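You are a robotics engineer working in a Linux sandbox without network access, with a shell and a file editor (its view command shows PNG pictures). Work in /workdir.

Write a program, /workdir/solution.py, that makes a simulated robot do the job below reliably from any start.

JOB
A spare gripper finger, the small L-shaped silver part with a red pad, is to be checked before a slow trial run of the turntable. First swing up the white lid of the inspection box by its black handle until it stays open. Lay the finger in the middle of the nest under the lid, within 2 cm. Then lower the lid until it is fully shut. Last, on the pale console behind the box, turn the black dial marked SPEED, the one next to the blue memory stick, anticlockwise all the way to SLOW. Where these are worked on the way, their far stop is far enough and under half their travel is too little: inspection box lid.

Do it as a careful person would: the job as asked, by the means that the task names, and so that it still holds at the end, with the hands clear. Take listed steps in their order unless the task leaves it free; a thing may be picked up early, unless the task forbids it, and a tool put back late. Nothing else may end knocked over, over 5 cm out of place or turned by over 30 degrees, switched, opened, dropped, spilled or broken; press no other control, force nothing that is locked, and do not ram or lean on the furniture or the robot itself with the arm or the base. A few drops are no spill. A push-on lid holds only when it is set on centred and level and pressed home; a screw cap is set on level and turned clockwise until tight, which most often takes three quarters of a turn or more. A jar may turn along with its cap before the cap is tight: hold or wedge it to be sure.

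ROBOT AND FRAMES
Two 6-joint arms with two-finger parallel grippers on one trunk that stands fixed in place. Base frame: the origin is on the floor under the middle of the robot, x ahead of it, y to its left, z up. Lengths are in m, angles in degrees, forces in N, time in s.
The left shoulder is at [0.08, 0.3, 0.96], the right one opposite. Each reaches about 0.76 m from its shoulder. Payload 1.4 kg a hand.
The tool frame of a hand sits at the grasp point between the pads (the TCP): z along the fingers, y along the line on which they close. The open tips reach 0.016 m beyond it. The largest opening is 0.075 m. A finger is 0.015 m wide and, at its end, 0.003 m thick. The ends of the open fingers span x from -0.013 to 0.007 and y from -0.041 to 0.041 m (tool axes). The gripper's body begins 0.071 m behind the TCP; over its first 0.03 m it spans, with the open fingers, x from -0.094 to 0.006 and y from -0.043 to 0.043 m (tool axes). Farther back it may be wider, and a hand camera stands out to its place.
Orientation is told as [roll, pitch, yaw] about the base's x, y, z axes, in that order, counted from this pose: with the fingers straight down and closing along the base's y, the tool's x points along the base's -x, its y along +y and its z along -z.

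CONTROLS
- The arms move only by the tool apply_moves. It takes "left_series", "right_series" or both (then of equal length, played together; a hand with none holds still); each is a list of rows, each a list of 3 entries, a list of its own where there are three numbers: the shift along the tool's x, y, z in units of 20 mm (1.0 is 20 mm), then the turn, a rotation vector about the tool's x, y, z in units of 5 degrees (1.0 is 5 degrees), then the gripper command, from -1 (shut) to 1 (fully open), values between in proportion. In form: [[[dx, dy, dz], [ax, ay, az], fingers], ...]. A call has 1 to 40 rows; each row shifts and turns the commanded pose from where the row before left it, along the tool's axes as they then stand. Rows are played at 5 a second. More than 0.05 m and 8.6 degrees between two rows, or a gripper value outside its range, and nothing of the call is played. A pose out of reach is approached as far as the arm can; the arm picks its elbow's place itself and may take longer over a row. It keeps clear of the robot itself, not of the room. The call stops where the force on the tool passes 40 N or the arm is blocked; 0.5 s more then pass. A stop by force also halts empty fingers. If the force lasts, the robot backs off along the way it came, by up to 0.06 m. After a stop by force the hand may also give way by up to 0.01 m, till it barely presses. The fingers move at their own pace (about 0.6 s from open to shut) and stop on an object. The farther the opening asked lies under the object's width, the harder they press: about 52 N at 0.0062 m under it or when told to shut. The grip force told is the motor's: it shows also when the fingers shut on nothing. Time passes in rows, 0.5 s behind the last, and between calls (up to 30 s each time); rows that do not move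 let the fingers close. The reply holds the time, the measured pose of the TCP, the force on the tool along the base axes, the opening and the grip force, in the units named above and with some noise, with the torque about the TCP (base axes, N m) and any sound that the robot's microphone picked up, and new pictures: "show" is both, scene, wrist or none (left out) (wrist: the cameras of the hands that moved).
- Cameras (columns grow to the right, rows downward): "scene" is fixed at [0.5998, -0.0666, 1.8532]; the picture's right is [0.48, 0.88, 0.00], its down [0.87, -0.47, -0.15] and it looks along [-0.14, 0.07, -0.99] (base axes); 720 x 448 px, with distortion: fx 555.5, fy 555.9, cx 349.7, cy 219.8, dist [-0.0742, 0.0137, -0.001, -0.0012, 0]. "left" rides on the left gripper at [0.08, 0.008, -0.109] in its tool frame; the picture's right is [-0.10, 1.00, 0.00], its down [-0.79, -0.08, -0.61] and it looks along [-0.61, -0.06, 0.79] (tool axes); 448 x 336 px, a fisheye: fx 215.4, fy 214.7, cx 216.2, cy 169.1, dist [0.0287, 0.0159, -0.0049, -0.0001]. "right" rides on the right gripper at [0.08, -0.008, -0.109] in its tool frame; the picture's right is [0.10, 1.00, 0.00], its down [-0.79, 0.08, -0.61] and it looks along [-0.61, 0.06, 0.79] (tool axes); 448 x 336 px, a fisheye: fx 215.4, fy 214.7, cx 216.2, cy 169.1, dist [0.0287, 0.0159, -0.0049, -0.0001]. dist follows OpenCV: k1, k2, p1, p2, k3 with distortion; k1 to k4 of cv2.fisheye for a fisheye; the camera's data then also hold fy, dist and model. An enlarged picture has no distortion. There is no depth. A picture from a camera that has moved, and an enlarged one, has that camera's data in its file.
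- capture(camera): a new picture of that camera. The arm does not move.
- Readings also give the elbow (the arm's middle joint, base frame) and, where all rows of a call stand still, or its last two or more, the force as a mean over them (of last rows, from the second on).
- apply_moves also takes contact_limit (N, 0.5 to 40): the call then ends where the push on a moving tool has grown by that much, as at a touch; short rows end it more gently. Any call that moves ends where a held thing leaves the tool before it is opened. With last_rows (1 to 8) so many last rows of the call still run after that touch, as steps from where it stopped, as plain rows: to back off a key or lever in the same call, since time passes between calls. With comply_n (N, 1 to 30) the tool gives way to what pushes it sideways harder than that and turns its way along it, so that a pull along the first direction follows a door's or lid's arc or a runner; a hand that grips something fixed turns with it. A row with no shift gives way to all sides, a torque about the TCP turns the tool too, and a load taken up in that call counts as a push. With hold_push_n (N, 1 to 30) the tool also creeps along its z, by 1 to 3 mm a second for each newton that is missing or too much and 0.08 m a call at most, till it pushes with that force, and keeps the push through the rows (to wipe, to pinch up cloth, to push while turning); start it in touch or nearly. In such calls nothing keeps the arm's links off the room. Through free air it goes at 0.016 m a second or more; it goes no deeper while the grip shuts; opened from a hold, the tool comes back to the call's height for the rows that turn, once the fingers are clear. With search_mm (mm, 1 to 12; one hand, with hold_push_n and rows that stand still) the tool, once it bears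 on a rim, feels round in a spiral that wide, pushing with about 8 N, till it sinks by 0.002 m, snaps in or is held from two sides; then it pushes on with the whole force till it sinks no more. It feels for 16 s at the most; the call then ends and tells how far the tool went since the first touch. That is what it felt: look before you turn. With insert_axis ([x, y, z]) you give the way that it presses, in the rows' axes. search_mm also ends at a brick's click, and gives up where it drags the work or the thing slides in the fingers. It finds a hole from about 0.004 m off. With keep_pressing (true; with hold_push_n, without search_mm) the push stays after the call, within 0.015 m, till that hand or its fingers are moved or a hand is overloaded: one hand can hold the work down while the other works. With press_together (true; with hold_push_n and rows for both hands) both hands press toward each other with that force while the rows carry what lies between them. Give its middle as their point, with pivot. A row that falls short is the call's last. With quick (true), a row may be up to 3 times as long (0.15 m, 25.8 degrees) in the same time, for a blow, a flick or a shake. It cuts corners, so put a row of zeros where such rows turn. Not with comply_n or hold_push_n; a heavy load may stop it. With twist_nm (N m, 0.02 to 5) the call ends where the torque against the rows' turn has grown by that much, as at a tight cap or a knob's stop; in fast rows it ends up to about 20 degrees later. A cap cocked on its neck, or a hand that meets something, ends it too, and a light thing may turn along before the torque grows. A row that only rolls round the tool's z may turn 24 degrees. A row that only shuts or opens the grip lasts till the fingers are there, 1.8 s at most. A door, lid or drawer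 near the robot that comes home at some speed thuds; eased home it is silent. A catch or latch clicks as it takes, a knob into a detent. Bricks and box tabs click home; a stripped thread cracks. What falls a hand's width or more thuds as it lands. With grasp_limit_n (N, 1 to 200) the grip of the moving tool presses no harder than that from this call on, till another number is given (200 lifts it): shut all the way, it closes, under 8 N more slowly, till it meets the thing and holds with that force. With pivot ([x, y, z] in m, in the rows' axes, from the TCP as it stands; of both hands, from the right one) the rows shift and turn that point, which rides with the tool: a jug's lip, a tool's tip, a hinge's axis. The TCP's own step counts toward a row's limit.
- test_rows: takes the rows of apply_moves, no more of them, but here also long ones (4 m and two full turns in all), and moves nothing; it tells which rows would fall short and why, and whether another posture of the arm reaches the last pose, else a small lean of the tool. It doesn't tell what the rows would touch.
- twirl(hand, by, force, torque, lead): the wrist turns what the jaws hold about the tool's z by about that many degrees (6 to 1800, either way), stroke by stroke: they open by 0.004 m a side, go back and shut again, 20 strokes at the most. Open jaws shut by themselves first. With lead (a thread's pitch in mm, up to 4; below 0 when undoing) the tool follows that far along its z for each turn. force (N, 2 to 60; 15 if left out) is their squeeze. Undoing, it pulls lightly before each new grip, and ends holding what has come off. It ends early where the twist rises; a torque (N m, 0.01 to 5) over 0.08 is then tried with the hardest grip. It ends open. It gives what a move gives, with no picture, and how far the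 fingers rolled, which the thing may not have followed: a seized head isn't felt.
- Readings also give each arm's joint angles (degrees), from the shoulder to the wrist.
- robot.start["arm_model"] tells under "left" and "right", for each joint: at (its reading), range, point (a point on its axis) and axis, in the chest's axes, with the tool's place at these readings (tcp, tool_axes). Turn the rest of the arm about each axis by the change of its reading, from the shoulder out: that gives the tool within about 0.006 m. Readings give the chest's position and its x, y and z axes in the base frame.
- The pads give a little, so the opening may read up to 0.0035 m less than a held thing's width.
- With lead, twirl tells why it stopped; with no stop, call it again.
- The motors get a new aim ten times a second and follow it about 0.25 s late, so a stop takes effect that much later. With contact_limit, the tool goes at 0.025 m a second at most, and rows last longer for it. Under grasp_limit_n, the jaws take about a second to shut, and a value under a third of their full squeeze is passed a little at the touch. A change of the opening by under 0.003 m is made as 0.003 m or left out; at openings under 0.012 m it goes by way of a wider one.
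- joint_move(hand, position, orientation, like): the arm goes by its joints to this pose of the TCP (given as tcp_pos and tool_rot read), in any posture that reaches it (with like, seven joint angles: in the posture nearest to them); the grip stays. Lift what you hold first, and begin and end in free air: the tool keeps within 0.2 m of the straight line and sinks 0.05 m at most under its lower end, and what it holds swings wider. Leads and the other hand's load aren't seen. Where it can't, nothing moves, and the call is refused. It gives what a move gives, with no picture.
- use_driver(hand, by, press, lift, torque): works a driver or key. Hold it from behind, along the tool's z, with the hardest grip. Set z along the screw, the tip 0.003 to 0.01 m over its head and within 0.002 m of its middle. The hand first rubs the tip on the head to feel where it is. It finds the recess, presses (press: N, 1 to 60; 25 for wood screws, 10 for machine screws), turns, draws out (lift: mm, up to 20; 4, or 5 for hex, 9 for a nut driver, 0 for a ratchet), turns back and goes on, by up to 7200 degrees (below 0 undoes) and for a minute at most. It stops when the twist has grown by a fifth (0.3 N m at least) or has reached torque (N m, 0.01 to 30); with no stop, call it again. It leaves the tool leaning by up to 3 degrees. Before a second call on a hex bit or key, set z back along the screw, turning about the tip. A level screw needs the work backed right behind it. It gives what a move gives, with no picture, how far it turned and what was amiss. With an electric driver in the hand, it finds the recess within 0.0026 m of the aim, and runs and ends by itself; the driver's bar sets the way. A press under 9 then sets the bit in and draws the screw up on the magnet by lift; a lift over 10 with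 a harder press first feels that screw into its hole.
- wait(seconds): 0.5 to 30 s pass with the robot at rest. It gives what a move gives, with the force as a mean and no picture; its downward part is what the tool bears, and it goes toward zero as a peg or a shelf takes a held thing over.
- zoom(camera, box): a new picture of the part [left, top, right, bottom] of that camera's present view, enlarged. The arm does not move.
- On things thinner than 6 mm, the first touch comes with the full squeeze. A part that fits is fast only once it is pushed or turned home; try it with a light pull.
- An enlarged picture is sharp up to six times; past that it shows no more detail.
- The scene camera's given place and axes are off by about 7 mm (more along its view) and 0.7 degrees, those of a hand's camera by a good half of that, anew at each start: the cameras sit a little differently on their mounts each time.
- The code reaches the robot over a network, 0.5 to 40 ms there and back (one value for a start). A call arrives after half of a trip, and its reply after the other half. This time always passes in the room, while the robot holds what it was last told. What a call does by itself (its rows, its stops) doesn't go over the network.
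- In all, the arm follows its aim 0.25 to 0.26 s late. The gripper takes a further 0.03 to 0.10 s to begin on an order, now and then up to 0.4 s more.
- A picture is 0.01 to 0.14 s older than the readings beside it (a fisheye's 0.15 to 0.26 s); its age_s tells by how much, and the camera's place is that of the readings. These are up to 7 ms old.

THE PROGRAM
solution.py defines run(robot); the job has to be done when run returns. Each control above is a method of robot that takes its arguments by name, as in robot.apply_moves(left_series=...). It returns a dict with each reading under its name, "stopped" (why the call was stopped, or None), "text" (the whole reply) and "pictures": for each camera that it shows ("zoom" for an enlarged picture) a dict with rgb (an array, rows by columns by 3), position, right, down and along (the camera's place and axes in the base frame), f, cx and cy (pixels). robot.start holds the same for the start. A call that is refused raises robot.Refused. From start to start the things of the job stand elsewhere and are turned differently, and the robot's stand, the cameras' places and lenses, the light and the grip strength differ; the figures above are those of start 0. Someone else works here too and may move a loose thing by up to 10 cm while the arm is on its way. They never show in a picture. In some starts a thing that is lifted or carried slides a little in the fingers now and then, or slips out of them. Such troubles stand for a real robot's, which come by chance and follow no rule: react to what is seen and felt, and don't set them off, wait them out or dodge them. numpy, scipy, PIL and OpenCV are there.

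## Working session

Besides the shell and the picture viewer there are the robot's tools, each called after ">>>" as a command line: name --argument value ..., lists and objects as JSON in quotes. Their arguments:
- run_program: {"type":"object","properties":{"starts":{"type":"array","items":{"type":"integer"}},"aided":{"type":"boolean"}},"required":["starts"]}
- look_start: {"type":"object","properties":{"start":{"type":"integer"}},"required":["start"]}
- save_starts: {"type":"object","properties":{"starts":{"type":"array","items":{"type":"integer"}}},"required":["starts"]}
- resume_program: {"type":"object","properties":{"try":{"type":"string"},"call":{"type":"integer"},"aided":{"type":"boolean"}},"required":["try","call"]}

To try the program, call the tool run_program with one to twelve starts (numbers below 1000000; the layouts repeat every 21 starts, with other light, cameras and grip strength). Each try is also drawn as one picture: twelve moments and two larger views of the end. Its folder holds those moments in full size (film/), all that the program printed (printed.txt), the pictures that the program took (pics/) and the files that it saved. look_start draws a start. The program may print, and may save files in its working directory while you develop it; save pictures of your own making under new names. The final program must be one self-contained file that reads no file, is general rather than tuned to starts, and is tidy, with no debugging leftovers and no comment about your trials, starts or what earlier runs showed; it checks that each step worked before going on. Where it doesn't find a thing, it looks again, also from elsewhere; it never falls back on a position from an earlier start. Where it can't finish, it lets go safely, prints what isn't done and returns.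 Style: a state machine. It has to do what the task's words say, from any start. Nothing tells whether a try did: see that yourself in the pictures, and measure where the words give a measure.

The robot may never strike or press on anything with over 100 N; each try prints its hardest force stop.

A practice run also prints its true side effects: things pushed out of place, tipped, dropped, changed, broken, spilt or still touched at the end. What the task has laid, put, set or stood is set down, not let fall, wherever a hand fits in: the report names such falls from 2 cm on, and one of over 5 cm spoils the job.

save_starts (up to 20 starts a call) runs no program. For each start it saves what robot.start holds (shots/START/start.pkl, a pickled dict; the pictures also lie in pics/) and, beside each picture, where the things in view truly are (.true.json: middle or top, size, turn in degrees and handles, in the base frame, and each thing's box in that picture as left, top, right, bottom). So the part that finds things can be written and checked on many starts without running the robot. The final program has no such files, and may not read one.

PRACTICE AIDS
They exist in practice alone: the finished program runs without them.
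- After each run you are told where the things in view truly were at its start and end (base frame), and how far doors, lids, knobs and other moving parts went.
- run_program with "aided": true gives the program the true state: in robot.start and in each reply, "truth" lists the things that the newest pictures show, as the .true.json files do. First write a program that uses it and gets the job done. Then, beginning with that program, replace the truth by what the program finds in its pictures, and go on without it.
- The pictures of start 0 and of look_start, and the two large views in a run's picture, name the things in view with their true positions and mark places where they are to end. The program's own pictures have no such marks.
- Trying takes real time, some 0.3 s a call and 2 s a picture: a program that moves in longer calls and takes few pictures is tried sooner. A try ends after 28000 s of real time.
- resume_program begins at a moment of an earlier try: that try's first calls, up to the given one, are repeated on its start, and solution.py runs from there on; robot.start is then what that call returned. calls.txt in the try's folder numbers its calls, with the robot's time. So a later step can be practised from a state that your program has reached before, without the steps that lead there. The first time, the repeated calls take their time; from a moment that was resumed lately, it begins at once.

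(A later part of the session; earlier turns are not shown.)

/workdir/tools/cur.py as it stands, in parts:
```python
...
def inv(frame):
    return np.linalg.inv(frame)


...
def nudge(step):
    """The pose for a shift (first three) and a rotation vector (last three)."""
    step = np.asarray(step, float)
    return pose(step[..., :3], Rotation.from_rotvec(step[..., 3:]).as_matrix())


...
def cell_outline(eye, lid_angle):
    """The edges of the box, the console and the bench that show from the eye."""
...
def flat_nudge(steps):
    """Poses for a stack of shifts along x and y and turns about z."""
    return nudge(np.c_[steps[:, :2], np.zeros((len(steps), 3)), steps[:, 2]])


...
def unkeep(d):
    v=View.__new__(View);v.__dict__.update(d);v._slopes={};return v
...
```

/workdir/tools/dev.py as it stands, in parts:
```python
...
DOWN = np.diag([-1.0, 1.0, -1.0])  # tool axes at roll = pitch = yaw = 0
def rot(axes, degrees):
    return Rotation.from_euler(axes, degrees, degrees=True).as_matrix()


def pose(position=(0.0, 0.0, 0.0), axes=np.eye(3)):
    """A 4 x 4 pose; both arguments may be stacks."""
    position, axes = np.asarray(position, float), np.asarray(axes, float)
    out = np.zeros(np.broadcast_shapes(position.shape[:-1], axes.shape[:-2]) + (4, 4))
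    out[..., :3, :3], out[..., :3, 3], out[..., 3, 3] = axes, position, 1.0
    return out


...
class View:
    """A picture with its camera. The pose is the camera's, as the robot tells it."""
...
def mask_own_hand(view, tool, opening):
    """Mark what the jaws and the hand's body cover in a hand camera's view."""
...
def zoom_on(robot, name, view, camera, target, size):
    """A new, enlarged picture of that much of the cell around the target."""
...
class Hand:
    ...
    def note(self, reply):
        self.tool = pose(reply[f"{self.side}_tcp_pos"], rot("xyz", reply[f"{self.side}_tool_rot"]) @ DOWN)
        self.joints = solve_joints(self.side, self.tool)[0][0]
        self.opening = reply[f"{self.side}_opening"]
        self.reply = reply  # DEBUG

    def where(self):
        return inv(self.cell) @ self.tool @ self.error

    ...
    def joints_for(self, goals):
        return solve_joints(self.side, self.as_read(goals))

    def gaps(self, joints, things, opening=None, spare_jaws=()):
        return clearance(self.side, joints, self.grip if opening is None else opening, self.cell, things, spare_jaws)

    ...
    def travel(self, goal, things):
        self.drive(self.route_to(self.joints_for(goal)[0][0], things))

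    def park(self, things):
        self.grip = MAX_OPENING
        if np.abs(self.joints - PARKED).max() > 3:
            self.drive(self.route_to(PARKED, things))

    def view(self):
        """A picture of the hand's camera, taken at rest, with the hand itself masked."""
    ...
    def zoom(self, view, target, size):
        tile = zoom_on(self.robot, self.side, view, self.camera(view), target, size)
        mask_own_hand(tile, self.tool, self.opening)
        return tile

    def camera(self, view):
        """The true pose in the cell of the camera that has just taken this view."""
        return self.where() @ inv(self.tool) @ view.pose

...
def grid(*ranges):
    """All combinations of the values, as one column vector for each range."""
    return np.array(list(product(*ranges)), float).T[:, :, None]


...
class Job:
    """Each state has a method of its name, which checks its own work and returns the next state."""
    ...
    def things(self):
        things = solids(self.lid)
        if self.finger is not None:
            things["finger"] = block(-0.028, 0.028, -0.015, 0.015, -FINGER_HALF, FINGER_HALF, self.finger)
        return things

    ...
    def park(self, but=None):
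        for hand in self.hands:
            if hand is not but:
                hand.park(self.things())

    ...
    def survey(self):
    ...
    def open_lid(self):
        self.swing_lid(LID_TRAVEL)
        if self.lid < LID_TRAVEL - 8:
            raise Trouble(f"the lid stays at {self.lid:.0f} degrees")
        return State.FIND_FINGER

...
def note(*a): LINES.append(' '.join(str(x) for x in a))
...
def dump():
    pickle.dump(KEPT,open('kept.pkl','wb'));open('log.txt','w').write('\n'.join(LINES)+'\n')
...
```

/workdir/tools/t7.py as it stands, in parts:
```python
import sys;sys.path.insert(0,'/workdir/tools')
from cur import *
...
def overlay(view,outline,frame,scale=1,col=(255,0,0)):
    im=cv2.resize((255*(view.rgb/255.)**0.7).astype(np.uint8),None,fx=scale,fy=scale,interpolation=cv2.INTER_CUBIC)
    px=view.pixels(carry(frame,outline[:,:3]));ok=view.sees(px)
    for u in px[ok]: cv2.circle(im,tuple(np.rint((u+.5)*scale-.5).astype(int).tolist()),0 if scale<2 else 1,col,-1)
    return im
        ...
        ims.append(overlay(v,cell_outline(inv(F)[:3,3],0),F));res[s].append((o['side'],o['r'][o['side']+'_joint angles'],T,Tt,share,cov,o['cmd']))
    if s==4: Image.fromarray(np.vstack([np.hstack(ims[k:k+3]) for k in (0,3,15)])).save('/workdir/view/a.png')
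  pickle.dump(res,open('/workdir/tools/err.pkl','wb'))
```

>>> run_program --starts '[105,107,112,119,122,115]'

```text
start 105: the program ran to its end; ended at 169 s after 56 calls; force stops 0; side effects: none; picture: runs/013_start105/film.png
truly, at the start (base frame, m): inspection box lid middle [0.59, 0.016, 0.874], turned to -0.0 degrees (shut 0.0, open 95.0); gripper finger middle [0.698, 0.267, 0.808], turned -90.0 degrees; speed dial middle [0.582, -0.306, 0.872], turned to 50.0 degrees (shut 0.0, open 100.0); memory stick middle [0.52, -0.306, 0.89], turned -180.0 degrees; save button middle [0.528, -0.195, 0.863], slid to -0.0 (shut 0.0, open 0.003); check button middle [0.54, 0.103, 0.831], slid to -0.0 (shut 0.0, open 0.003); reset button middle [0.58, -0.195, 0.863], slid to -0.0 (shut 0.0, open 0.003); home button middle [0.632, -0.195, 0.863], slid to -0.0 (shut 0.0, open 0.003); direction dial middle [0.664, -0.306, 0.872], turned to 0.0 degrees (shut 0.0, open 90.0); socket screw middle [0.722, 0.095, 0.805], turned 68.0 degrees; start button middle [0.684, -0.195, 0.863], slid to -0.0 (shut 0.0, open 0.003); mode dial middle [0.741, -0.306, 0.872], turned to 0.0 degrees (shut 0.0, open 90.0); socket screw middle [0.728, 0.028, 0.805], turned -112.0 degrees
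truly, at the end (base frame, m): inspection box lid middle [0.59, -0.093, 0.901], turned to 95.0 degrees (shut 0.0, open 95.0); gripper finger middle [0.698, 0.267, 0.808], turned -90.0 degrees; inspection box nest top [0.59, 0.013, 0.824], turned -180.0 degrees; speed dial middle [0.582, -0.306, 0.872], turned to 50.0 degrees (shut 0.0, open 100.0); memory stick middle [0.52, -0.306, 0.89], turned -180.0 degrees; save button middle [0.528, -0.195, 0.863], slid to -0.0 (shut 0.0, open 0.003); reset button middle [0.58, -0.195, 0.863], slid to -0.0 (shut 0.0, open 0.003); check button middle [0.54, 0.103, 0.831], slid to -0.0 (shut 0.0, open 0.003); home button middle [0.632, -0.195, 0.863], slid to -0.0 (shut 0.0, open 0.003); direction dial middle [0.664, -0.306, 0.872], turned to 0.0 degrees (shut 0.0, open 90.0); start button middle [0.684, -0.195, 0.863], slid to -0.0 (shut 0.0, open 0.003)
truly, parts that move: inspection box lid turns from 0 (shut) to 95 (open) degrees: -0 at the start, -0 to 95 on the way, 95 at the end; speed dial turns from 0 (shut) to 100 (open) degrees: 50 at the start, 50 to 50 on the way, 50 at the end; save button slides from 0 (shut) to 3 (open) mm: -0 at the start, -0 to -0 on the way, -0 at the end; check button slides from 0 (shut) to 3 (open) mm: -0 at the start, -0 to -0 on the way, -0 at the end; reset button slides from 0 (shut) to 3 (open) mm: -0 at the start, -0 to -0 on the way, -0 at the end; home button slides from 0 (shut) to 3 (open) mm: -0 at the start, -0 to -0 on the way, -0 at the end; direction dial turns from 0 (shut) to 90 (open) degrees: 0 at the start, 0 to 0 on the way, 0 at the end; start button slides from 0 (shut) to 3 (open) mm: -0 at the start, -0 to -0 on the way, -0 at the end
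Could not pick up the finger: the finger is no longer where it was
Could not pick up the finger: the finger is no longer where it was
Could not pick up the finger: the finger is no longer where it was
Could not pick up the finger: the finger is no longer where it was
Could not pick up the finger: the finger is no longer where it was

start 107: the program ran to its end; ended at 132 s after 47 calls; force stops 0; side effects: none; picture: runs/013_start107/film.png
truly, at the start (base frame, m): inspection box lid middle [0.64, 0.116, 0.874], turned to -0.0 degrees (shut 0.0, open 95.0); gripper finger middle [0.721, 0.332, 0.808], turned -90.0 degrees; speed dial middle [0.632, -0.206, 0.872], turned to 50.0 degrees (shut 0.0, open 100.0); check button middle [0.59, 0.203, 0.831], slid to -0.0 (shut 0.0, open 0.003); memory stick middle [0.57, -0.206, 0.89], turned -180.0 degrees; save button middle [0.578, -0.095, 0.863], slid to -0.0 (shut 0.0, open 0.003); reset button middle [0.63, -0.095, 0.863], slid to -0.0 (shut 0.0, open 0.003); socket screw middle [0.772, 0.195, 0.805], turned 68.0 degrees; direction dial middle [0.714, -0.206, 0.872], turned to 0.0 degrees (shut 0.0, open 90.0); home button middle [0.682, -0.095, 0.863], slid to -0.0 (shut 0.0, open 0.003); socket screw middle [0.778, 0.128, 0.805], turned -112.0 degrees
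truly, at the end (base frame, m): inspection box lid middle [0.64, 0.015, 0.906], turned to 87.7 degrees (shut 0.0, open 95.0); gripper finger middle [0.721, 0.332, 0.808], turned -90.0 degrees; inspection box nest top [0.64, 0.113, 0.824], turned -180.0 degrees; speed dial middle [0.632, -0.206, 0.872], turned to 50.0 degrees (shut 0.0, open 100.0); memory stick middle [0.57, -0.206, 0.89], turned -180.0 degrees; check button middle [0.59, 0.203, 0.831], slid to -0.0 (shut 0.0, open 0.003); save button middle [0.578, -0.095, 0.863], slid to -0.0 (shut 0.0, open 0.003); reset button middle [0.63, -0.095, 0.863], slid to -0.0 (shut 0.0, open 0.003); direction dial middle [0.714, -0.206, 0.872], turned to 0.0 degrees (shut 0.0, open 90.0)
truly, parts that move: inspection box lid turns from 0 (shut) to 95 (open) degrees: -0 at the start, -0 to 87.7 on the way, 87.7 at the end; speed dial turns from 0 (shut) to 100 (open) degrees: 50 at the start, 50 to 50 on the way, 50 at the end; check button slides from 0 (shut) to 3 (open) mm: -0 at the start, -0 to -0 on the way, -0 at the end; save button slides from 0 (shut) to 3 (open) mm: -0 at the start, -0 to -0 on the way, -0 at the end; reset button slides from 0 (shut) to 3 (open) mm: -0 at the start, -0 to -0 on the way, -0 at the end; direction dial turns from 0 (shut) to 90 (open) degrees: 0 at the start, 0 to 0 on the way, 0 at the end; home button slides from 0 (shut) to 3 (open) mm: -0 at the start, -0 to -0 on the way, -0 at the end; start button slides from 0 (shut) to 3 (open) mm: -0 at the start, -0 to -0 on the way, -0 at the end
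Could not swing the lid open: the right camera does not make out the box and the console
Could not swing the lid open: the right camera does not make out the box and the console
Could not swing the lid open: the right camera does not make out the box and the console
Could not swing the lid open: the right camera does not make out the box and the console
Could not swing the lid open: the right camera does not make out the box and the console

start 112: the program ran to its end; ended at 148 s after 50 calls; force stops 0; side effects: none; picture: runs/013_start112/film.png
truly, at the start (base frame, m): inspection box lid middle [0.64, 0.066, 0.874], turned to -0.0 degrees (shut 0.0, open 95.0); gripper finger middle [0.64, 0.256, 0.808], turned -90.0 degrees; speed dial middle [0.632, -0.256, 0.872], turned to 50.0 degrees (shut 0.0, open 100.0); check button middle [0.59, 0.153, 0.831], slid to -0.0 (shut 0.0, open 0.003); memory stick middle [0.57, -0.256, 0.89], turned -180.0 degrees; save button middle [0.578, -0.145, 0.863], slid to -0.0 (shut 0.0, open 0.003); reset button middle [0.63, -0.145, 0.863], slid to -0.0 (shut 0.0, open 0.003); home button middle [0.682, -0.145, 0.863], slid to -0.0 (shut 0.0, open 0.003); direction dial middle [0.714, -0.256, 0.872], turned to 0.0 degrees (shut 0.0, open 90.0); socket screw middle [0.772, 0.145, 0.805], turned 68.0 degrees
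truly, at the end (base frame, m): inspection box lid middle [0.64, -0.042, 0.902], turned to 93.4 degrees (shut 0.0, open 95.0); gripper finger middle [0.64, 0.256, 0.808], turned -90.0 degrees; inspection box nest top [0.64, 0.063, 0.824], turned -180.0 degrees; speed dial middle [0.632, -0.256, 0.872], turned to 50.0 degrees (shut 0.0, open 100.0); memory stick middle [0.57, -0.256, 0.89], turned -180.0 degrees; save button middle [0.578, -0.145, 0.863], slid to -0.0 (shut 0.0, open 0.003); check button middle [0.59, 0.153, 0.831], slid to -0.0 (shut 0.0, open 0.003); reset button middle [0.63, -0.145, 0.863], slid to -0.0 (shut 0.0, open 0.003); home button middle [0.682, -0.145, 0.863], slid to -0.0 (shut 0.0, open 0.003); direction dial middle [0.714, -0.256, 0.872], turned to 0.0 degrees (shut 0.0, open 90.0)
truly, parts that move: inspection box lid turns from 0 (shut) to 95 (open) degrees: -0 at the start, -0 to 93.4 on the way, 93.4 at the end; speed dial turns from 0 (shut) to 100 (open) degrees: 50 at the start, 50 to 50 on the way, 50 at the end; check button slides from 0 (shut) to 3 (open) mm: -0 at the start, -0 to -0 on the way, -0 at the end; save button slides from 0 (shut) to 3 (open) mm: -0 at the start, -0 to -0 on the way, -0 at the end; reset button slides from 0 (shut) to 3 (open) mm: -0 at the start, -0 to -0 on the way, -0 at the end; home button slides from 0 (shut) to 3 (open) mm: -0 at the start, -0 to -0 on the way, -0 at the end; direction dial turns from 0 (shut) to 90 (open) degrees: 0 at the start, 0 to 0 on the way, 0 at the end; start button slides from 0 (shut) to 3 (open) mm: -0 at the start, -0 to -0 on the way, -0 at the end
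Could not swing the lid open: the right camera does not make out the box and the console
Could not swing the lid open: the right camera does not make out the box and the console
Could not swing the lid open: the right camera does not make out the box and the console
Could not swing the lid open: the right camera does not make out the box and the console
Could not swing the lid open: the right camera does not make out the box and the console

start 119: the program ran to its end; ended at 354 s after 144 calls; force stops 0; side effects: none; picture: runs/013_start119/film.png
truly, at the start (base frame, m): inspection box lid middle [0.59, 0.116, 0.874], turned to -0.0 degrees (shut 0.0, open 95.0); gripper finger middle [0.735, 0.292, 0.808], turned -90.0 degrees; speed dial middle [0.582, -0.206, 0.872], turned to 50.0 degrees (shut 0.0, open 100.0); check button middle [0.54, 0.203, 0.831], slid to -0.0 (shut 0.0, open 0.003); memory stick middle [0.52, -0.206, 0.89], turned -180.0 degrees; save button middle [0.528, -0.095, 0.863], slid to -0.0 (shut 0.0, open 0.003); reset button middle [0.58, -0.095, 0.863], slid to -0.0 (shut 0.0, open 0.003); socket screw middle [0.722, 0.195, 0.805], turned 68.0 degrees; direction dial middle [0.664, -0.206, 0.872], turned to 0.0 degrees (shut 0.0, open 90.0); socket screw middle [0.728, 0.128, 0.805], turned -112.0 degrees; home button middle [0.632, -0.095, 0.863], slid to -0.0 (shut 0.0, open 0.003); start button middle [0.684, -0.095, 0.863], slid to -0.0 (shut 0.0, open 0.003); mode dial middle [0.741, -0.206, 0.872], turned to 0.0 degrees (shut 0.0, open 90.0)
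truly, at the end (base frame, m): inspection box lid middle [0.59, 0.116, 0.874], turned to -0.0 degrees (shut 0.0, open 95.0); inspection box nest top [0.59, 0.113, 0.824], turned -180.0 degrees; speed dial middle [0.582, -0.206, 0.872], turned to -0.0 degrees (shut 0.0, open 100.0); memory stick middle [0.52, -0.206, 0.89], turned -180.0 degrees; check button middle [0.54, 0.203, 0.831], slid to -0.0 (shut 0.0, open 0.003); save button middle [0.528, -0.095, 0.863], slid to -0.0 (shut 0.0, open 0.003); reset button middle [0.58, -0.095, 0.863], slid to -0.0 (shut 0.0, open 0.003); direction dial middle [0.664, -0.206, 0.872], turned to 0.0 degrees (shut 0.0, open 90.0); home button middle [0.632, -0.095, 0.863], slid to -0.0 (shut 0.0, open 0.003)
truly, parts that move: inspection box lid turns from 0 (shut) to 95 (open) degrees: -0 at the start, -0 to 95 on the way, -0 at the end; speed dial turns from 0 (shut) to 100 (open) degrees: 50 at the start, -0 to 50 on the way, -0 at the end; check button slides from 0 (shut) to 3 (open) mm: -0 at the start, -0 to -0 on the way, -0 at the end; save button slides from 0 (shut) to 3 (open) mm: -0 at the start, -0 to -0 on the way, -0 at the end; reset button slides from 0 (shut) to 3 (open) mm: -0 at the start, -0 to -0 on the way, -0 at the end; direction dial turns from 0 (shut) to 90 (open) degrees: 0 at the start, 0 to 0 on the way, 0 at the end; home button slides from 0 (shut) to 3 (open) mm: -0 at the start, -0 to -0 on the way, -0 at the end; start button slides from 0 (shut) to 3 (open) mm: -0 at the start, -0 to -0 on the way, -0 at the end
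Could not swing the lid open: the left camera does not make out the box and the console
Could not swing the lid open: the left camera does not make out the box and the console
Could not shut the lid: the left camera does not make out the box and the console
Could not shut the lid: something is in the left hand's way
Could not shut the lid: the left camera does not make out the box and the console

start 122: the program ran to its end; ended at 200 s after 84 calls; force stops 0; side effects: none; picture: runs/013_start122/film.png
truly, at the start (base frame, m): inspection box lid middle [0.37, 0.535, 0.874], turned to -0.0 degrees (shut 0.0, open 95.0); gripper finger middle [0.354, 0.723, 0.808], turned -45.0 degrees; speed dial middle [0.593, 0.301, 0.872], turned to 50.0 degrees (shut 0.0, open 100.0); check button middle [0.274, 0.561, 0.831], slid to -0.0 (shut 0.0, open 0.003); socket screw middle [0.408, 0.684, 0.805], turned 113.0 degrees; socket screw middle [0.46, 0.641, 0.805], turned -67.0 degrees; iron plate middle [0.502, 0.742, 0.816], turned -139.0 degrees; save button middle [0.476, 0.342, 0.863], slid to -0.0 (shut 0.0, open 0.003); reset button middle [0.513, 0.378, 0.863], slid to -0.0 (shut 0.0, open 0.003); iron plate middle [0.587, 0.636, 0.816], turned -133.0 degrees; home button middle [0.549, 0.415, 0.863], slid to -0.0 (shut 0.0, open 0.003); start button middle [0.586, 0.452, 0.863], slid to -0.0 (shut 0.0, open 0.003)
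truly, at the end (base frame, m): inspection box lid middle [0.37, 0.535, 0.874], turned to -0.0 degrees (shut 0.0, open 95.0); inspection box nest top [0.373, 0.532, 0.824], turned -135.0 degrees; speed dial middle [0.593, 0.301, 0.872], turned to -0.0 degrees (shut 0.0, open 100.0); save button middle [0.476, 0.342, 0.863], slid to -0.0 (shut 0.0, open 0.003); reset button middle [0.513, 0.378, 0.863], slid to -0.0 (shut 0.0, open 0.003); check button middle [0.274, 0.561, 0.831], slid to -0.0 (shut 0.0, open 0.003); memory stick middle [0.549, 0.257, 0.89], turned -135.0 degrees; home button middle [0.549, 0.415, 0.863], slid to -0.0 (shut 0.0, open 0.003); start button middle [0.586, 0.452, 0.863], slid to -0.0 (shut 0.0, open 0.003); direction dial middle [0.651, 0.359, 0.872], turned to 0.0 degrees (shut 0.0, open 90.0); socket screw middle [0.46, 0.641, 0.805], turned -67.0 degrees; socket screw middle [0.408, 0.684, 0.805], turned 113.0 degrees; mode dial middle [0.705, 0.414, 0.872], turned to 0.0 degrees (shut 0.0, open 90.0)
truly, parts that move: inspection box lid turns from 0 (shut) to 95 (open) degrees: -0 at the start, -0 to 95 on the way, -0 at the end; speed dial turns from 0 (shut) to 100 (open) degrees: 50 at the start, -0 to 50 on the way, -0 at the end; check button slides from 0 (shut) to 3 (open) mm: -0 at the start, -0 to -0 on the way, -0 at the end; save button slides from 0 (shut) to 3 (open) mm: -0 at the start, -0 to -0 on the way, -0 at the end; reset button slides from 0 (shut) to 3 (open) mm: -0 at the start, -0 to -0 on the way, -0 at the end; home button slides from 0 (shut) to 3 (open) mm: -0 at the start, -0 to -0 on the way, -0 at the end; start button slides from 0 (shut) to 3 (open) mm: -0 at the start, -0 to -0 on the way, -0 at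 the end; direction dial turns from 0 (shut) to 90 (open) degrees: 0 at the start, 0 to 0 on the way, 0 at the end

start 115: the program ran to its end; ended at 324 s after 139 calls; force stops 0; side effects: none; picture: runs/013_start115/film.png
truly, at the start (base frame, m): inspection box lid middle [0.59, 0.066, 0.874], turned to -0.0 degrees (shut 0.0, open 95.0); gripper finger middle [0.648, 0.247, 0.808], turned -90.0 degrees; speed dial middle [0.582, -0.256, 0.872], turned to 50.0 degrees (shut 0.0, open 100.0); check button middle [0.54, 0.153, 0.831], slid to -0.0 (shut 0.0, open 0.003); memory stick middle [0.52, -0.256, 0.89], turned -180.0 degrees; save button middle [0.528, -0.145, 0.863], slid to -0.0 (shut 0.0, open 0.003); reset button middle [0.58, -0.145, 0.863], slid to -0.0 (shut 0.0, open 0.003); direction dial middle [0.664, -0.256, 0.872], turned to 0.0 degrees (shut 0.0, open 90.0); home button middle [0.632, -0.145, 0.863], slid to -0.0 (shut 0.0, open 0.003); socket screw middle [0.722, 0.145, 0.805], turned 68.0 degrees; socket screw middle [0.728, 0.078, 0.805], turned -112.0 degrees; start button middle [0.684, -0.145, 0.863], slid to -0.0 (shut 0.0, open 0.003); mode dial middle [0.741, -0.256, 0.872], turned to 0.0 degrees (shut 0.0, open 90.0)
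truly, at the end (base frame, m): inspection box lid middle [0.59, 0.066, 0.874], turned to -0.0 degrees (shut 0.0, open 95.0); gripper finger middle [0.597, 0.063, 0.832], turned -151.0 degrees; inspection box nest top [0.59, 0.063, 0.824], turned -180.0 degrees; speed dial middle [0.582, -0.256, 0.872], turned to -0.0 degrees (shut 0.0, open 100.0); memory stick middle [0.52, -0.256, 0.89], turned -180.0 degrees; save button middle [0.528, -0.145, 0.863], slid to -0.0 (shut 0.0, open 0.003); check button middle [0.54, 0.153, 0.831], slid to -0.0 (shut 0.0, open 0.003); reset button middle [0.58, -0.145, 0.863], slid to -0.0 (shut 0.0, open 0.003); home button middle [0.632, -0.145, 0.863], slid to -0.0 (shut 0.0, open 0.003); direction dial middle [0.664, -0.256, 0.872], turned to 0.0 degrees (shut 0.0, open 90.0); start button middle [0.684, -0.145, 0.863], slid to -0.0 (shut 0.0, open 0.003)
truly, parts that move: inspection box lid turns from 0 (shut) to 95 (open) degrees: -0 at the start, -0 to 95 on the way, -0 at the end; speed dial turns from 0 (shut) to 100 (open) degrees: 50 at the start, -0 to 50.3 on the way, -0 at the end; check button slides from 0 (shut) to 3 (open) mm: -0 at the start, -0 to -0 on the way, -0 at the end; save button slides from 0 (shut) to 3 (open) mm: -0 at the start, -0 to -0 on the way, -0 at the end; reset button slides from 0 (shut) to 3 (open) mm: -0 at the start, -0 to -0 on the way, -0 at the end; direction dial turns from 0 (shut) to 90 (open) degrees: 0 at the start, 0 to 0 on the way, 0 at the end; home button slides from 0 (shut) to 3 (open) mm: -0 at the start, -0 to -0 on the way, -0 at the end; start button slides from 0 (shut) to 3 (open) mm: -0 at the start, -0 to -0 on the way, -0 at the end
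Could not swing the lid open: something is in the right hand's way
Could not swing the lid open: the right camera does not make out the box and the console
Could not pick up the finger: the finger is no longer where it was
Could not turn the SPEED dial to SLOW: something is in the right hand's way
```

```bash
cd /workdir && for s in 105 107 112; do echo == $s; grep -v "plan" runs/013_start$s/log.txt | cut -c1-170 | head -24; done; cat > tools/show.py <<'EOF'
import sys;sys.path.insert(0,'/workdir/tools')
from cur import *
from t7 import overlay
from PIL import Image
def load(run): return pickle.load(open(f'/workdir/runs/{run}/kept.pkl','rb'))
def look_cam(k):
    _,side,v,tool,err,cell,steps,share,op=k[:9]
    v=unkeep(v);F=inv(v.pose)@tool@inv(tool@err@nudge(steps[:6]))@cell@flat_nudge(steps[None,6:])[0]
    return v,F
def sheet(ims,cols,path='/workdir/view/a.png'):
    h=max(i.shape[0] for i in ims);w=max(i.shape[1] for i in ims)
    ims=[np.pad(i,((0,h-i.shape[0]),(0,w-i.shape[1]),(0,0))) for i in ims]
    while len(ims)%cols: ims.append(0*ims[0])
    Image.fromarray(np.vstack([np.hstack(ims[k:k+cols]) for k in range(0,len(ims),cols)])).save(path)
def label(im,t):
    im=np.ascontiguousarray(im);cv2.putText(im,t,(5,18),0,0.55,(255,255,0),1);return im
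EOF
```

```text
== 105
SURVEY 0.0 0.0
  scene share 0.51
OPEN_LID 0.0 0.0
   look right [1.7 0.2 2.8] [0.8 0.8 0.1] [-1.3 -3.5] share 0.41 mount 0.42
   lid 0.1 share 0.33
   look right [0.5 2.2 1.1] [-0.4 -0.5 -0.8] [-0.4 -0.7] share 0.41 mount 0.42
   handle t 38.4 at [ -6.4  36.4 922.2] hd -0 pitch 55 aim-tool [ 0. -2.  5.] F [-0.8, -0.3, 0.0] T [0.03, -0.19, -0.05] open 0.0099 gf 31.5 []
   swung t 48.7 at [  -7.8 -158.3  937.6] hd 3 pitch 33 aim-tool [ -2.  -6. -18.] F [-2.1, 0.5, 5.0] T [-0.08, 0.33, -0.17] open 0.0101 gf 17.2 []
   look right [ 0.1 -1.1  0.1] [0.2 0.2 0.8] [-0.   0.3] share 0.26 mount 0.42
   lid 94.6 share 0.25
FIND_FINGER 12.1 53.5
   tile [0.06 0.2  0.8 ] share 0.52 [106.7 250.3 808. ] yaw 0 up 1
TAKE_FINGER 12.1 63.3
   look left [-0.3  0.6 -0.9] [-0.9 -0.9  2.9] [ 1.4 -7.7] share 0.35 mount 0.47
   close share 0.32 [114.  254.5 808. ] yaw 2 up 1
FIND_FINGER 79.8 63.3
   tile [0.1  0.26 0.8 ] share 0.52 [106.6 250.2 808. ] yaw 0 up 1
TAKE_FINGER 85.3 63.3
   look left [-0.3 -0.5  0.1] [0.  0.3 0.2] [-0.1  0.3] share 0.35 mount 0.49
   close share 0.31 [113.6 254.5 808. ] yaw 1 up 1
FIND_FINGER 100.2 63.3
   tile [0.1  0.26 0.8 ] share 0.52 [106.6 250.1 808. ] yaw 0 up 1
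TAKE_FINGER 106.6 63.3
   look left [-0.1  0.   0.1] [ 0.  -0.1 -0. ] [-0.1  0. ] share 0.34 mount 0.49
== 107
SURVEY 0.0 0.0
  scene share 0.51
OPEN_LID 0.0 0.0
   look right [-0.9 -0.7 -1.4] [1.1 0.7 0.8] [0.8 9.1] share 0.31 mount 0.29
   lid 1.2 share 0.22
   look right [1.2 1.  0.4] [-0.4 -0.7 -0.2] [-0.  -0.7] share 0.29 mount 0.29
   handle t 35.6 at [-20.3  36.8 922.2] hd 0 pitch 57 aim-tool [ 1. -2.  8.] F [1.2, 0.7, -0.4] T [-0.01, -0.53, 0.49] open 0.0106 gf 19.5 []
   swung t 45.9 at [ -23.7 -151.8  950.5] hd 5 pitch 36 aim-tool [  1. -13. -32.] F [-4.9, -1.7, 5.6] T [-0.01, 0.6, -0.02] open 0.0105 gf 18.3 []
   look right [ 3.  -0.2  1.7] [-0.4 -0.6  1.1] [-0.4 -1.1] share 0.20 mount 0.29
OPEN_LID 8.2 54.0
   look right [-0.8 -1.6 -0.1] [0.2 0.6 0.4] [-0.5  0.5] share 0.27 mount 0.31
   lid 88.9 share 0.23
   look right [ 2.3 -2.2  3.6] [-1.2 -1.   1. ] [-1.3 -0.4] share 0.19 mount 0.31
OPEN_LID 8.2 73.9
   look right [-0.6 -0.4  0.2] [-0.1  0.3  0.1] [-0.3  0. ] share 0.34 mount 0.32
   lid 88.9 share 0.24
   look right [ 3.6 -0.2  3.6] [-0.7 -1.1  0.1] [-1.1 -1.6] share 0.20 mount 0.32
OPEN_LID 8.2 95.6
   look right [ 2.9 -2.8  1.9] [0.2 0.  0.1] [-0.4  1.1] share 0.34 mount 0.33
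   lid 12.3 share 0.24
   look right [-4.5  2.4  0.8] [-0.5 -0.2  0.3] [-0.9  0.1] share 0.05 mount 0.33
OPEN_LID 8.2 116.4
   look right [-2.6  3.8 -6.3] [-0.4 -0.3  0.4] [ 2.1 -0.7] share 0.23 mount 0.33
== 112
SURVEY 0.0 0.0
  scene share 0.53
OPEN_LID 0.0 0.0
   look right [ 7.7 -0.9  5.5] [-1.4  3.7 -5.1] [ 2.6 13. ] share 0.32 mount 0.45
   lid 0.1 share 0.24
   look right [ 6.3 -8.4  1.4] [ 2.8  0.1 -1.5] [1.1 1.9] share 0.29 mount 0.45
   handle t 34.7 at [ -8.1  41.8 918.9] hd 0 pitch 45 aim-tool [-1. -1. -9.] F [1.6, 1.3, 1.2] T [-0.03, 0.1, 0.12] open 0.0099 gf 21.8 []
   swung t 45.0 at [  -4.5 -157.6  939.1] hd 2 pitch 31 aim-tool [ -4.  -7. -20.] F [2.5, 2.6, 2.7] T [0.05, 0.14, 0.02] open 0.0099 gf 21.8 []
   look right [1.7 0.8 2.8] [ 0.  -0.5  1.6] [-0.6 -1.3] share 0.25 mount 0.45
OPEN_LID 7.5 53.1
   look right [-4.1  0.5 -3.5] [-1.  -0.3  1.8] [-0.8  1.3] share 0.34 mount 0.45
   lid 94.9 share 0.44
   look right [ 5.9 -1.2  5.1] [ 0.9 -0.2  0.1] [-0.6 -2.2] share 0.20 mount 0.45
OPEN_LID 7.5 73.7
   look right [-0.5  0.9 -0.5] [-0.   0.3  0.1] [-0.2 -0.2] share 0.34 mount 0.45
   lid 94.8 share 0.38
   look right [ 5.6 -1.7  5.6] [ 1.  -0.3 -0. ] [-0.9 -2.1] share 0.21 mount 0.45
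OPEN_LID 7.5 94.7
   look right [0.  0.4 0.2] [ 0.1 -0.1  0. ] [-0.1 -0.2] share 0.35 mount 0.45
   lid 94.8 share 0.36
   look right [ 7.7 -1.8  4.7] [ 0.8 -0.3 -1. ] [-0.4 -2.5] share 0.20 mount 0.45
OPEN_LID 7.5 116.5
   look right [-0.4 -0.1 -0.2] [ 0.   0.1 -0. ] [-0.1  0.1] share 0.35 mount 0.45
   lid 94.7 share 0.40
```

```bash
cd /workdir && timeout 100 python - <<'EOF'
import sys;sys.path.insert(0,'/workdir/tools')
from show import *
ims=[]
for run,idx in (('013_start107',[(0,0),(1,0),(2,88),(3,88)]),('013_start112',[(0,0),(1,0),(2,94),(3,94)])):
    L=[k for k in load(run) if k[0]=='look']
    for i,a in idx:
        v,F=look_cam(L[i]);ims.append(label(overlay(v,cell_outline(inv(F)[:3,3],a),F,1.1),'%s %d %.2f'%(run,i,L[i][7])))
sheet(ims,4)
EOF
```

```text
(no output)
```

View /workdir/view/a.png

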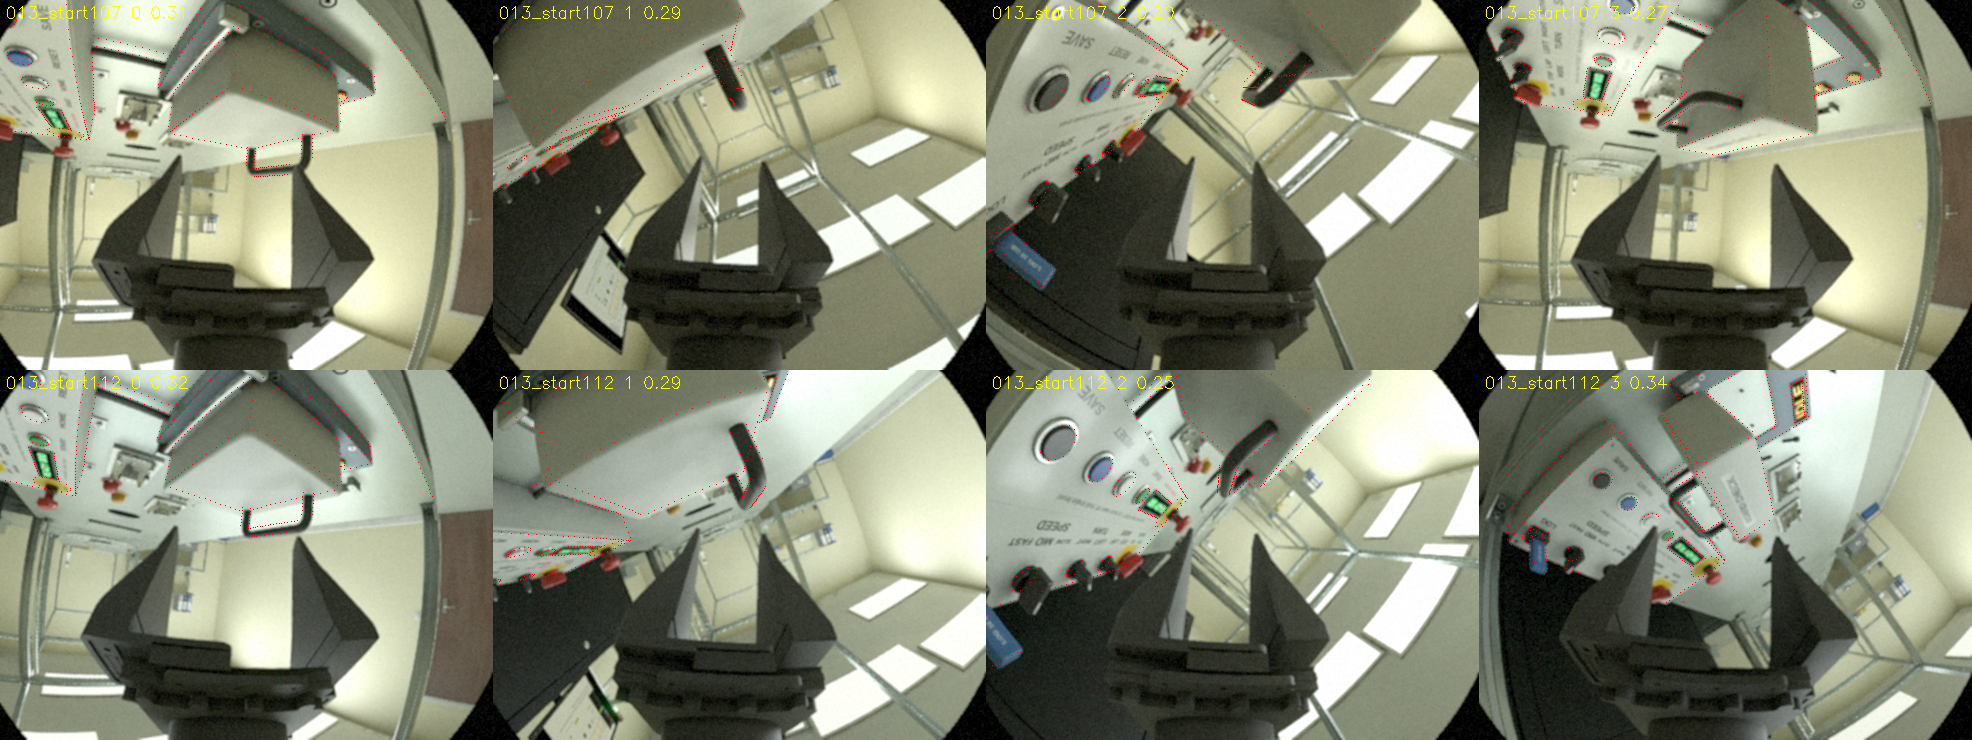

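```bash
cd /workdir && timeout 100 python - <<'EOF'
import sys;sys.path.insert(0,'/workdir/tools')
from show import *
ims=[]
for run,idx in (('013_start112',[(0,0),(1,0),(2,93.4),(3,93.4)]),):
    L=[k for k in load(run) if k[0]=='look']
    for i,a in idx:
        v,F=look_cam(L[i]);ims.append(label(overlay(v,cell_outline(inv(F)[:3,3],a),F,2.6)[:560,:1000],'%s %d %.2f'%(run,i,L[i][7])))
sheet(ims,2)
EOF
cat runs/013_start107/calls.txt | head -30 | cut -c1-100; ls runs/013_start107/film
```

```text
1 8.2 s apply_moves
2 14.6 s apply_moves
3 15.6 s wait
4 15.6 s capture
5 24.3 s apply_moves
6 25.3 s wait
7 25.3 s capture
8 28.7 s apply_moves
9 30.1 s apply_moves
10 31.0 s apply_moves
11 31.9 s apply_moves
12 32.9 s apply_moves
13 35.6 s apply_moves
14 44.2 s apply_moves
15 45.9 s apply_moves
16 46.6 s apply_moves
17 47.8 s apply_moves
18 49.7 s apply_moves
19 50.7 s wait
20 50.7 s capture
21 54.0 s apply_moves
22 58.6 s apply_moves
23 59.6 s wait
24 59.6 s capture
25 68.6 s apply_moves
26 69.6 s wait
27 69.6 s capture
28 73.9 s apply_moves
29 78.0 s apply_moves
30 79.0 s wait
00_0s.png
01_15s.png
02_24s.png
03_36s.png
04_50s.png
05_59s.png
06_74s.png
07_79s.png
08_96s.png
09_112s.png
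10_120s.png
11_132s.png
```

View /workdir/view/a.png

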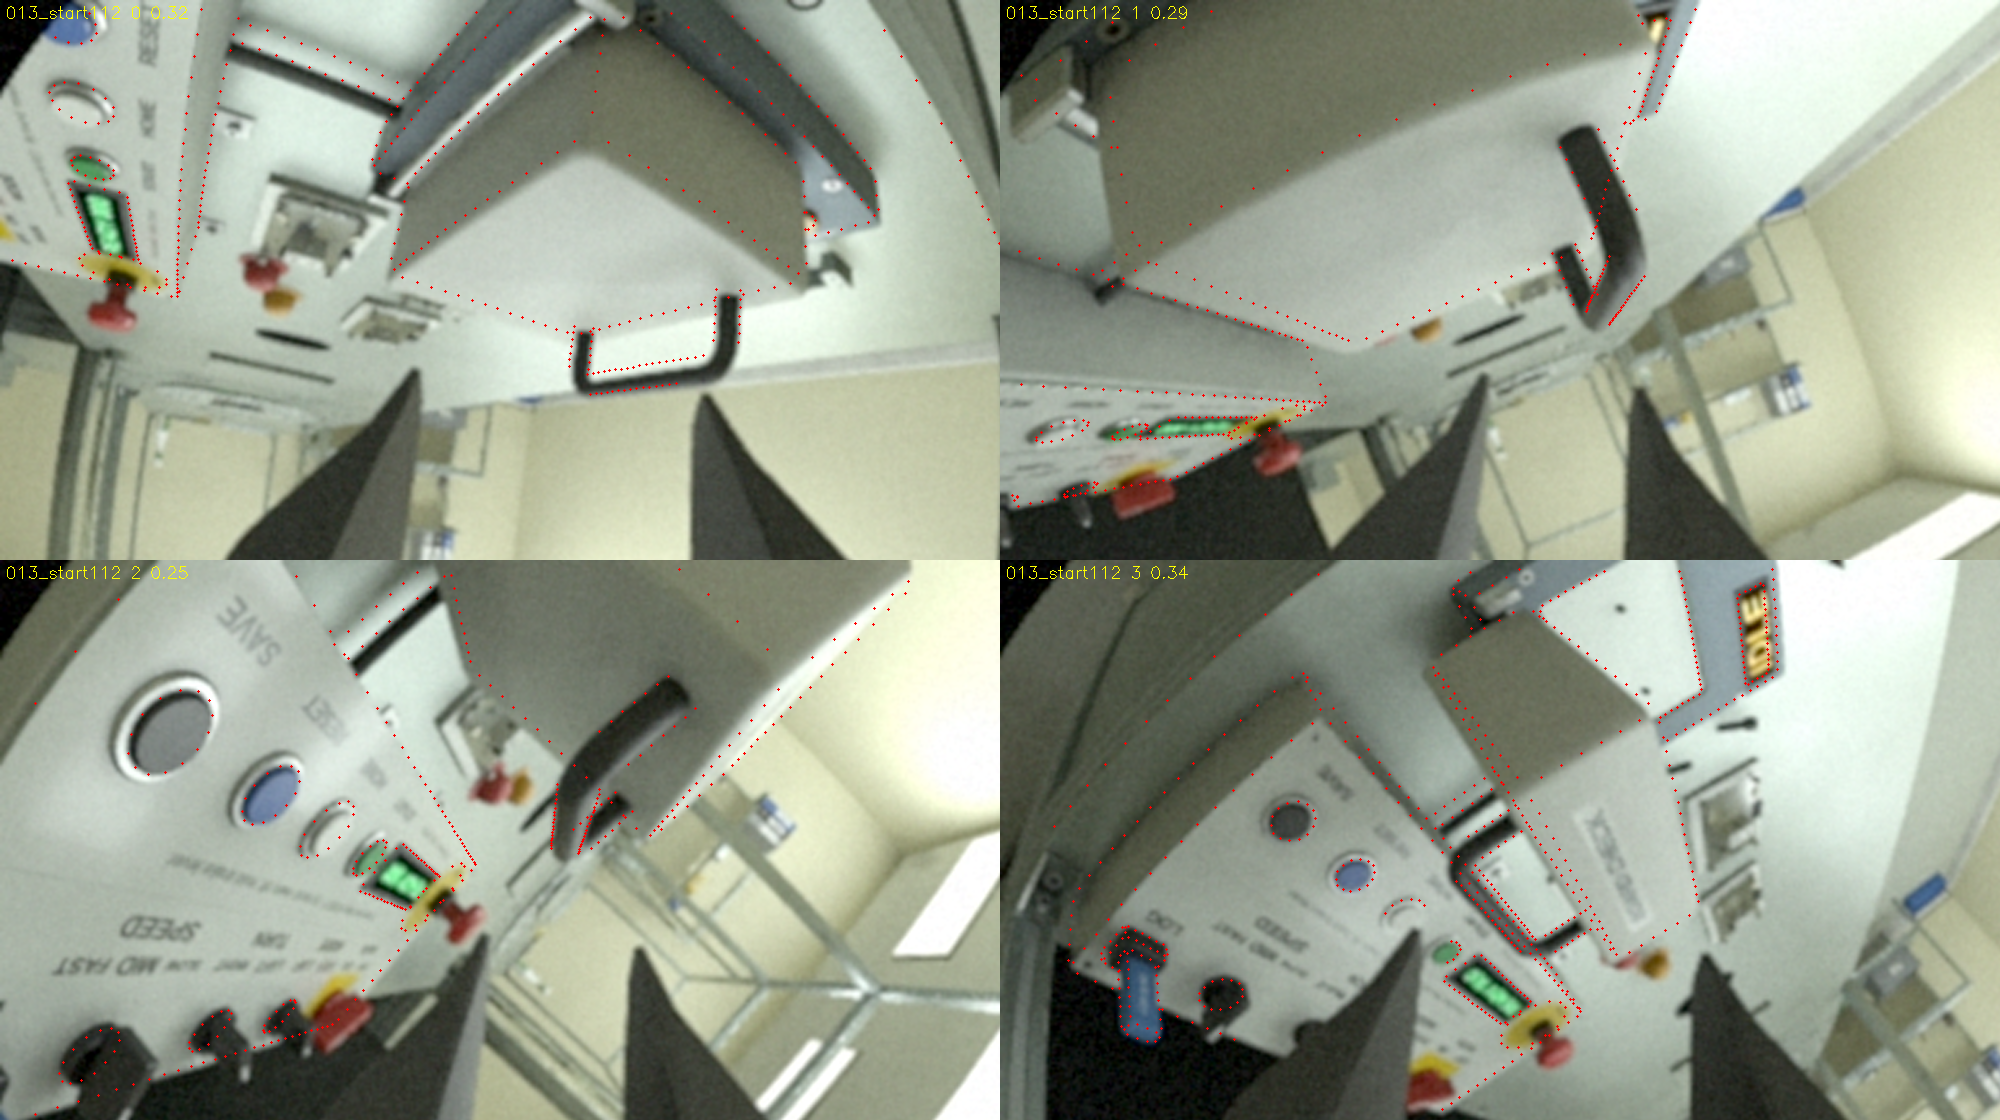

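```bash
cd /workdir && cat > tools/e3.py <<'EOF'

def stations(hand,things,targets,n):
    rnd=np.random.default_rng(3);out=[]
    for target in targets:
        heading,pitch,roll,above,dist=grid(range(-90,91,15),(0,15,30,45,60),(-90,-60,-30,0,30,60,90),(18,),(0.17,0.24))
        axes=rot("z",heading)@rot("y",-pitch)@DOWN@rot("z",roll)
        sight=axes@rot("y",above-37.6)@[0,0,1]
        G=pose(np.array(target)-dist*sight-axes@[0.08,0,-0.109],axes)
        q,sp=hand.joints_for(G);ok=np.where((sp>0.02)&(np.abs(q[:,4]-90)<55)&(sight[:,2]<-0.3))[0]
        ok=ok[hand.gaps(q[ok],things,0.075)>0.035]
        if not len(ok): continue
        pick=[ok[np.argmin(sight[ok,2])]]
        for _ in range(n-1): pick.append(ok[np.argmax(np.min(np.linalg.norm(sight[ok][:,None]-sight[pick],axis=2),axis=1))])
        out+=list(G[pick])
    return out
def run(robot):
    job=Job(robot);job.survey();job.park();D=[]
    def scene():
        tiles=[zoom_on(robot,'scene',job.scene,job.scene_camera,np.array([x,y,0.85]),0.19) for x,y in ((0,0.03),(0,-0.13),(0,-0.28),(0.2,-0.26),(-0.05,0.28))]
        D.append(dict(side='scene',lid=job.lid,cam=job.scene_camera,views=[dict(t.__dict__,_slopes={}) for t in tiles]))
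    def tour(hand,targets,n):
        job.sight(hand,np.array([0,0,0.86]),0.24)
        for G in stations(hand,job.things(),targets,n):
            try:
                hand.travel(G,job.things());robot.wait(seconds=1.0);v=hand.view()
            except Trouble as e: note(e);continue
            tiles=[View(robot.zoom(camera=hand.side,box=[x,y,x+130,y+130])['pictures']['zoom']) for x,y in ((40,20),(155,0),(270,20))]
            for t in tiles: t.pose=v.pose;mask_own_hand(t,hand.tool,hand.opening)
            D.append(dict(side=hand.side,lid=job.lid,cam=hand.camera(v),tool=hand.tool,joints=hand.joints,views=[dict(t.__dict__,_slopes={}) for t in [v]+tiles]))
        job.park()
    scene()
    L,R=job.hands
    tour(L,[(0,0.04,0.85)],4);tour(R,[(0,-0.08,0.86),(-0.01,-0.28,0.87)],3)
    try: job.open_lid()
    except Trouble as e: note(e)
    job.lid=95.0;job.park();scene()
    tour(L,[(0,0.02,0.85)],3);tour(R,[(0,-0.13,0.88)],3)
    pickle.dump(D,open('data.pkl','wb'));dump()
EOF
cat tools/dev.py tools/e3.py > solution.py && timeout 20 python -c "import solution"
```

```text
(no output)
```

>>> run_program --starts '[4]'

```text
start 4: the program ran to its end; ended at 257 s after 161 calls; force stops 0; side effects: none; picture: runs/014_start4/film.png
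truly, at the start (base frame, m): inspection box lid middle [0.59, 0.066, 0.874], turned to -0.0 degrees (shut 0.0, open 95.0); gripper finger middle [0.592, 0.317, 0.808], turned -90.0 degrees; speed dial middle [0.582, -0.256, 0.872], turned to 50.0 degrees (shut 0.0, open 100.0); check button middle [0.54, 0.153, 0.831], slid to -0.0 (shut 0.0, open 0.003); memory stick middle [0.52, -0.256, 0.89], turned -180.0 degrees; save button middle [0.528, -0.145, 0.863], slid to -0.0 (shut 0.0, open 0.003); reset button middle [0.58, -0.145, 0.863], slid to -0.0 (shut 0.0, open 0.003); direction dial middle [0.664, -0.256, 0.872], turned to 0.0 degrees (shut 0.0, open 90.0); home button middle [0.632, -0.145, 0.863], slid to -0.0 (shut 0.0, open 0.003); socket screw middle [0.722, 0.145, 0.805], turned 68.0 degrees; socket screw middle [0.728, 0.078, 0.805], turned -112.0 degrees; start button middle [0.684, -0.145, 0.863], slid to -0.0 (shut 0.0, open 0.003); mode dial middle [0.741, -0.256, 0.872], turned to 0.0 degrees (shut 0.0, open 90.0)
truly, at the end (base frame, m): inspection box lid middle [0.59, -0.043, 0.902], turned to 94.2 degrees (shut 0.0, open 95.0); gripper finger middle [0.592, 0.317, 0.808], turned -90.0 degrees; inspection box nest top [0.59, 0.063, 0.824], turned -180.0 degrees; speed dial middle [0.582, -0.256, 0.872], turned to 50.0 degrees (shut 0.0, open 100.0); memory stick middle [0.52, -0.256, 0.89], turned -180.0 degrees; save button middle [0.528, -0.145, 0.863], slid to -0.0 (shut 0.0, open 0.003); check button middle [0.54, 0.153, 0.831], slid to -0.0 (shut 0.0, open 0.003); reset button middle [0.58, -0.145, 0.863], slid to -0.0 (shut 0.0, open 0.003); home button middle [0.632, -0.145, 0.863], slid to -0.0 (shut 0.0, open 0.003); direction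 dial middle [0.664, -0.256, 0.872], turned to 0.0 degrees (shut 0.0, open 90.0); start button middle [0.684, -0.145, 0.863], slid to -0.0 (shut 0.0, open 0.003)
truly, parts that move: inspection box lid turns from 0 (shut) to 95 (open) degrees: -0 at the start, -0 to 94.2 on the way, 94.2 at the end; speed dial turns from 0 (shut) to 100 (open) degrees: 50 at the start, 50 to 50 on the way, 50 at the end; check button slides from 0 (shut) to 3 (open) mm: -0 at the start, -0 to -0 on the way, -0 at the end; save button slides from 0 (shut) to 3 (open) mm: -0 at the start, -0 to -0 on the way, -0 at the end; reset button slides from 0 (shut) to 3 (open) mm: -0 at the start, -0 to -0 on the way, -0 at the end; direction dial turns from 0 (shut) to 90 (open) degrees: 0 at the start, 0 to 0 on the way, 0 at the end; home button slides from 0 (shut) to 3 (open) mm: -0 at the start, -0 to -0 on the way, -0 at the end; start button slides from 0 (shut) to 3 (open) mm: -0 at the start, -0 to -0 on the way, -0 at the end
```

```bash
cd /workdir && timeout 100 python - <<'EOF'
import sys;sys.path.insert(0,'/workdir/tools')
from show import *
D=pickle.load(open('runs/014_start4/data.pkl','rb'))
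print([(i,d['side'][0],d['lid'],d['cam'][:3,3].round(2).tolist()) for i,d in enumerate(D)])
ims=[]
for i,k in ((2,2),(3,2),(4,2),(6,2),(7,2),(9,2),(10,2),(13,2),(14,2),(16,2),(17,2),(8,2)):
    v=unkeep(D[i]['views'][k]);ims.append(label((255*(v.rgb/255.)**0.7).astype(np.uint8),'%d %d'%(i,k)))
sheet(ims,4)
EOF
```

```text
[(0, 's', 0.0, [-0.32, -0.03, 1.83]), (1, 'l', 0.0, [-0.05, 0.21, 1.01]), (2, 'l', 0.0, [-0.2, 0.12, 0.96]), (3, 'l', 0.0, [-0.1, 0.24, 0.93]), (4, 'l', 0.0, [-0.17, 0.2, 0.93]), (5, 'r', 0.0, [-0.08, -0.19, 1.06]), (6, 'r', 0.0, [-0.22, -0.01, 0.93]), (7, 'r', 0.0, [-0.19, -0.21, 0.94]), (8, 'r', 0.0, [-0.14, -0.3, 1.07]), (9, 'r', 0.0, [-0.14, -0.1, 0.97]), (10, 'r', 0.0, [-0.22, -0.22, 0.98]), (11, 's', 95.0, [-0.32, -0.03, 1.83]), (12, 'l', 95.0, [-0.05, -0.04, 1.01]), (13, 'l', 95.0, [-0.1, 0.22, 0.94]), (14, 'l', 95.0, [-0.23, 0.02, 0.93]), (15, 'r', 95.0, [-0.05, -0.3, 1.04]), (16, 'r', 95.0, [-0.03, -0.33, 1.01]), (17, 'r', 95.0, [-0.05, -0.3, 1.05])]
```

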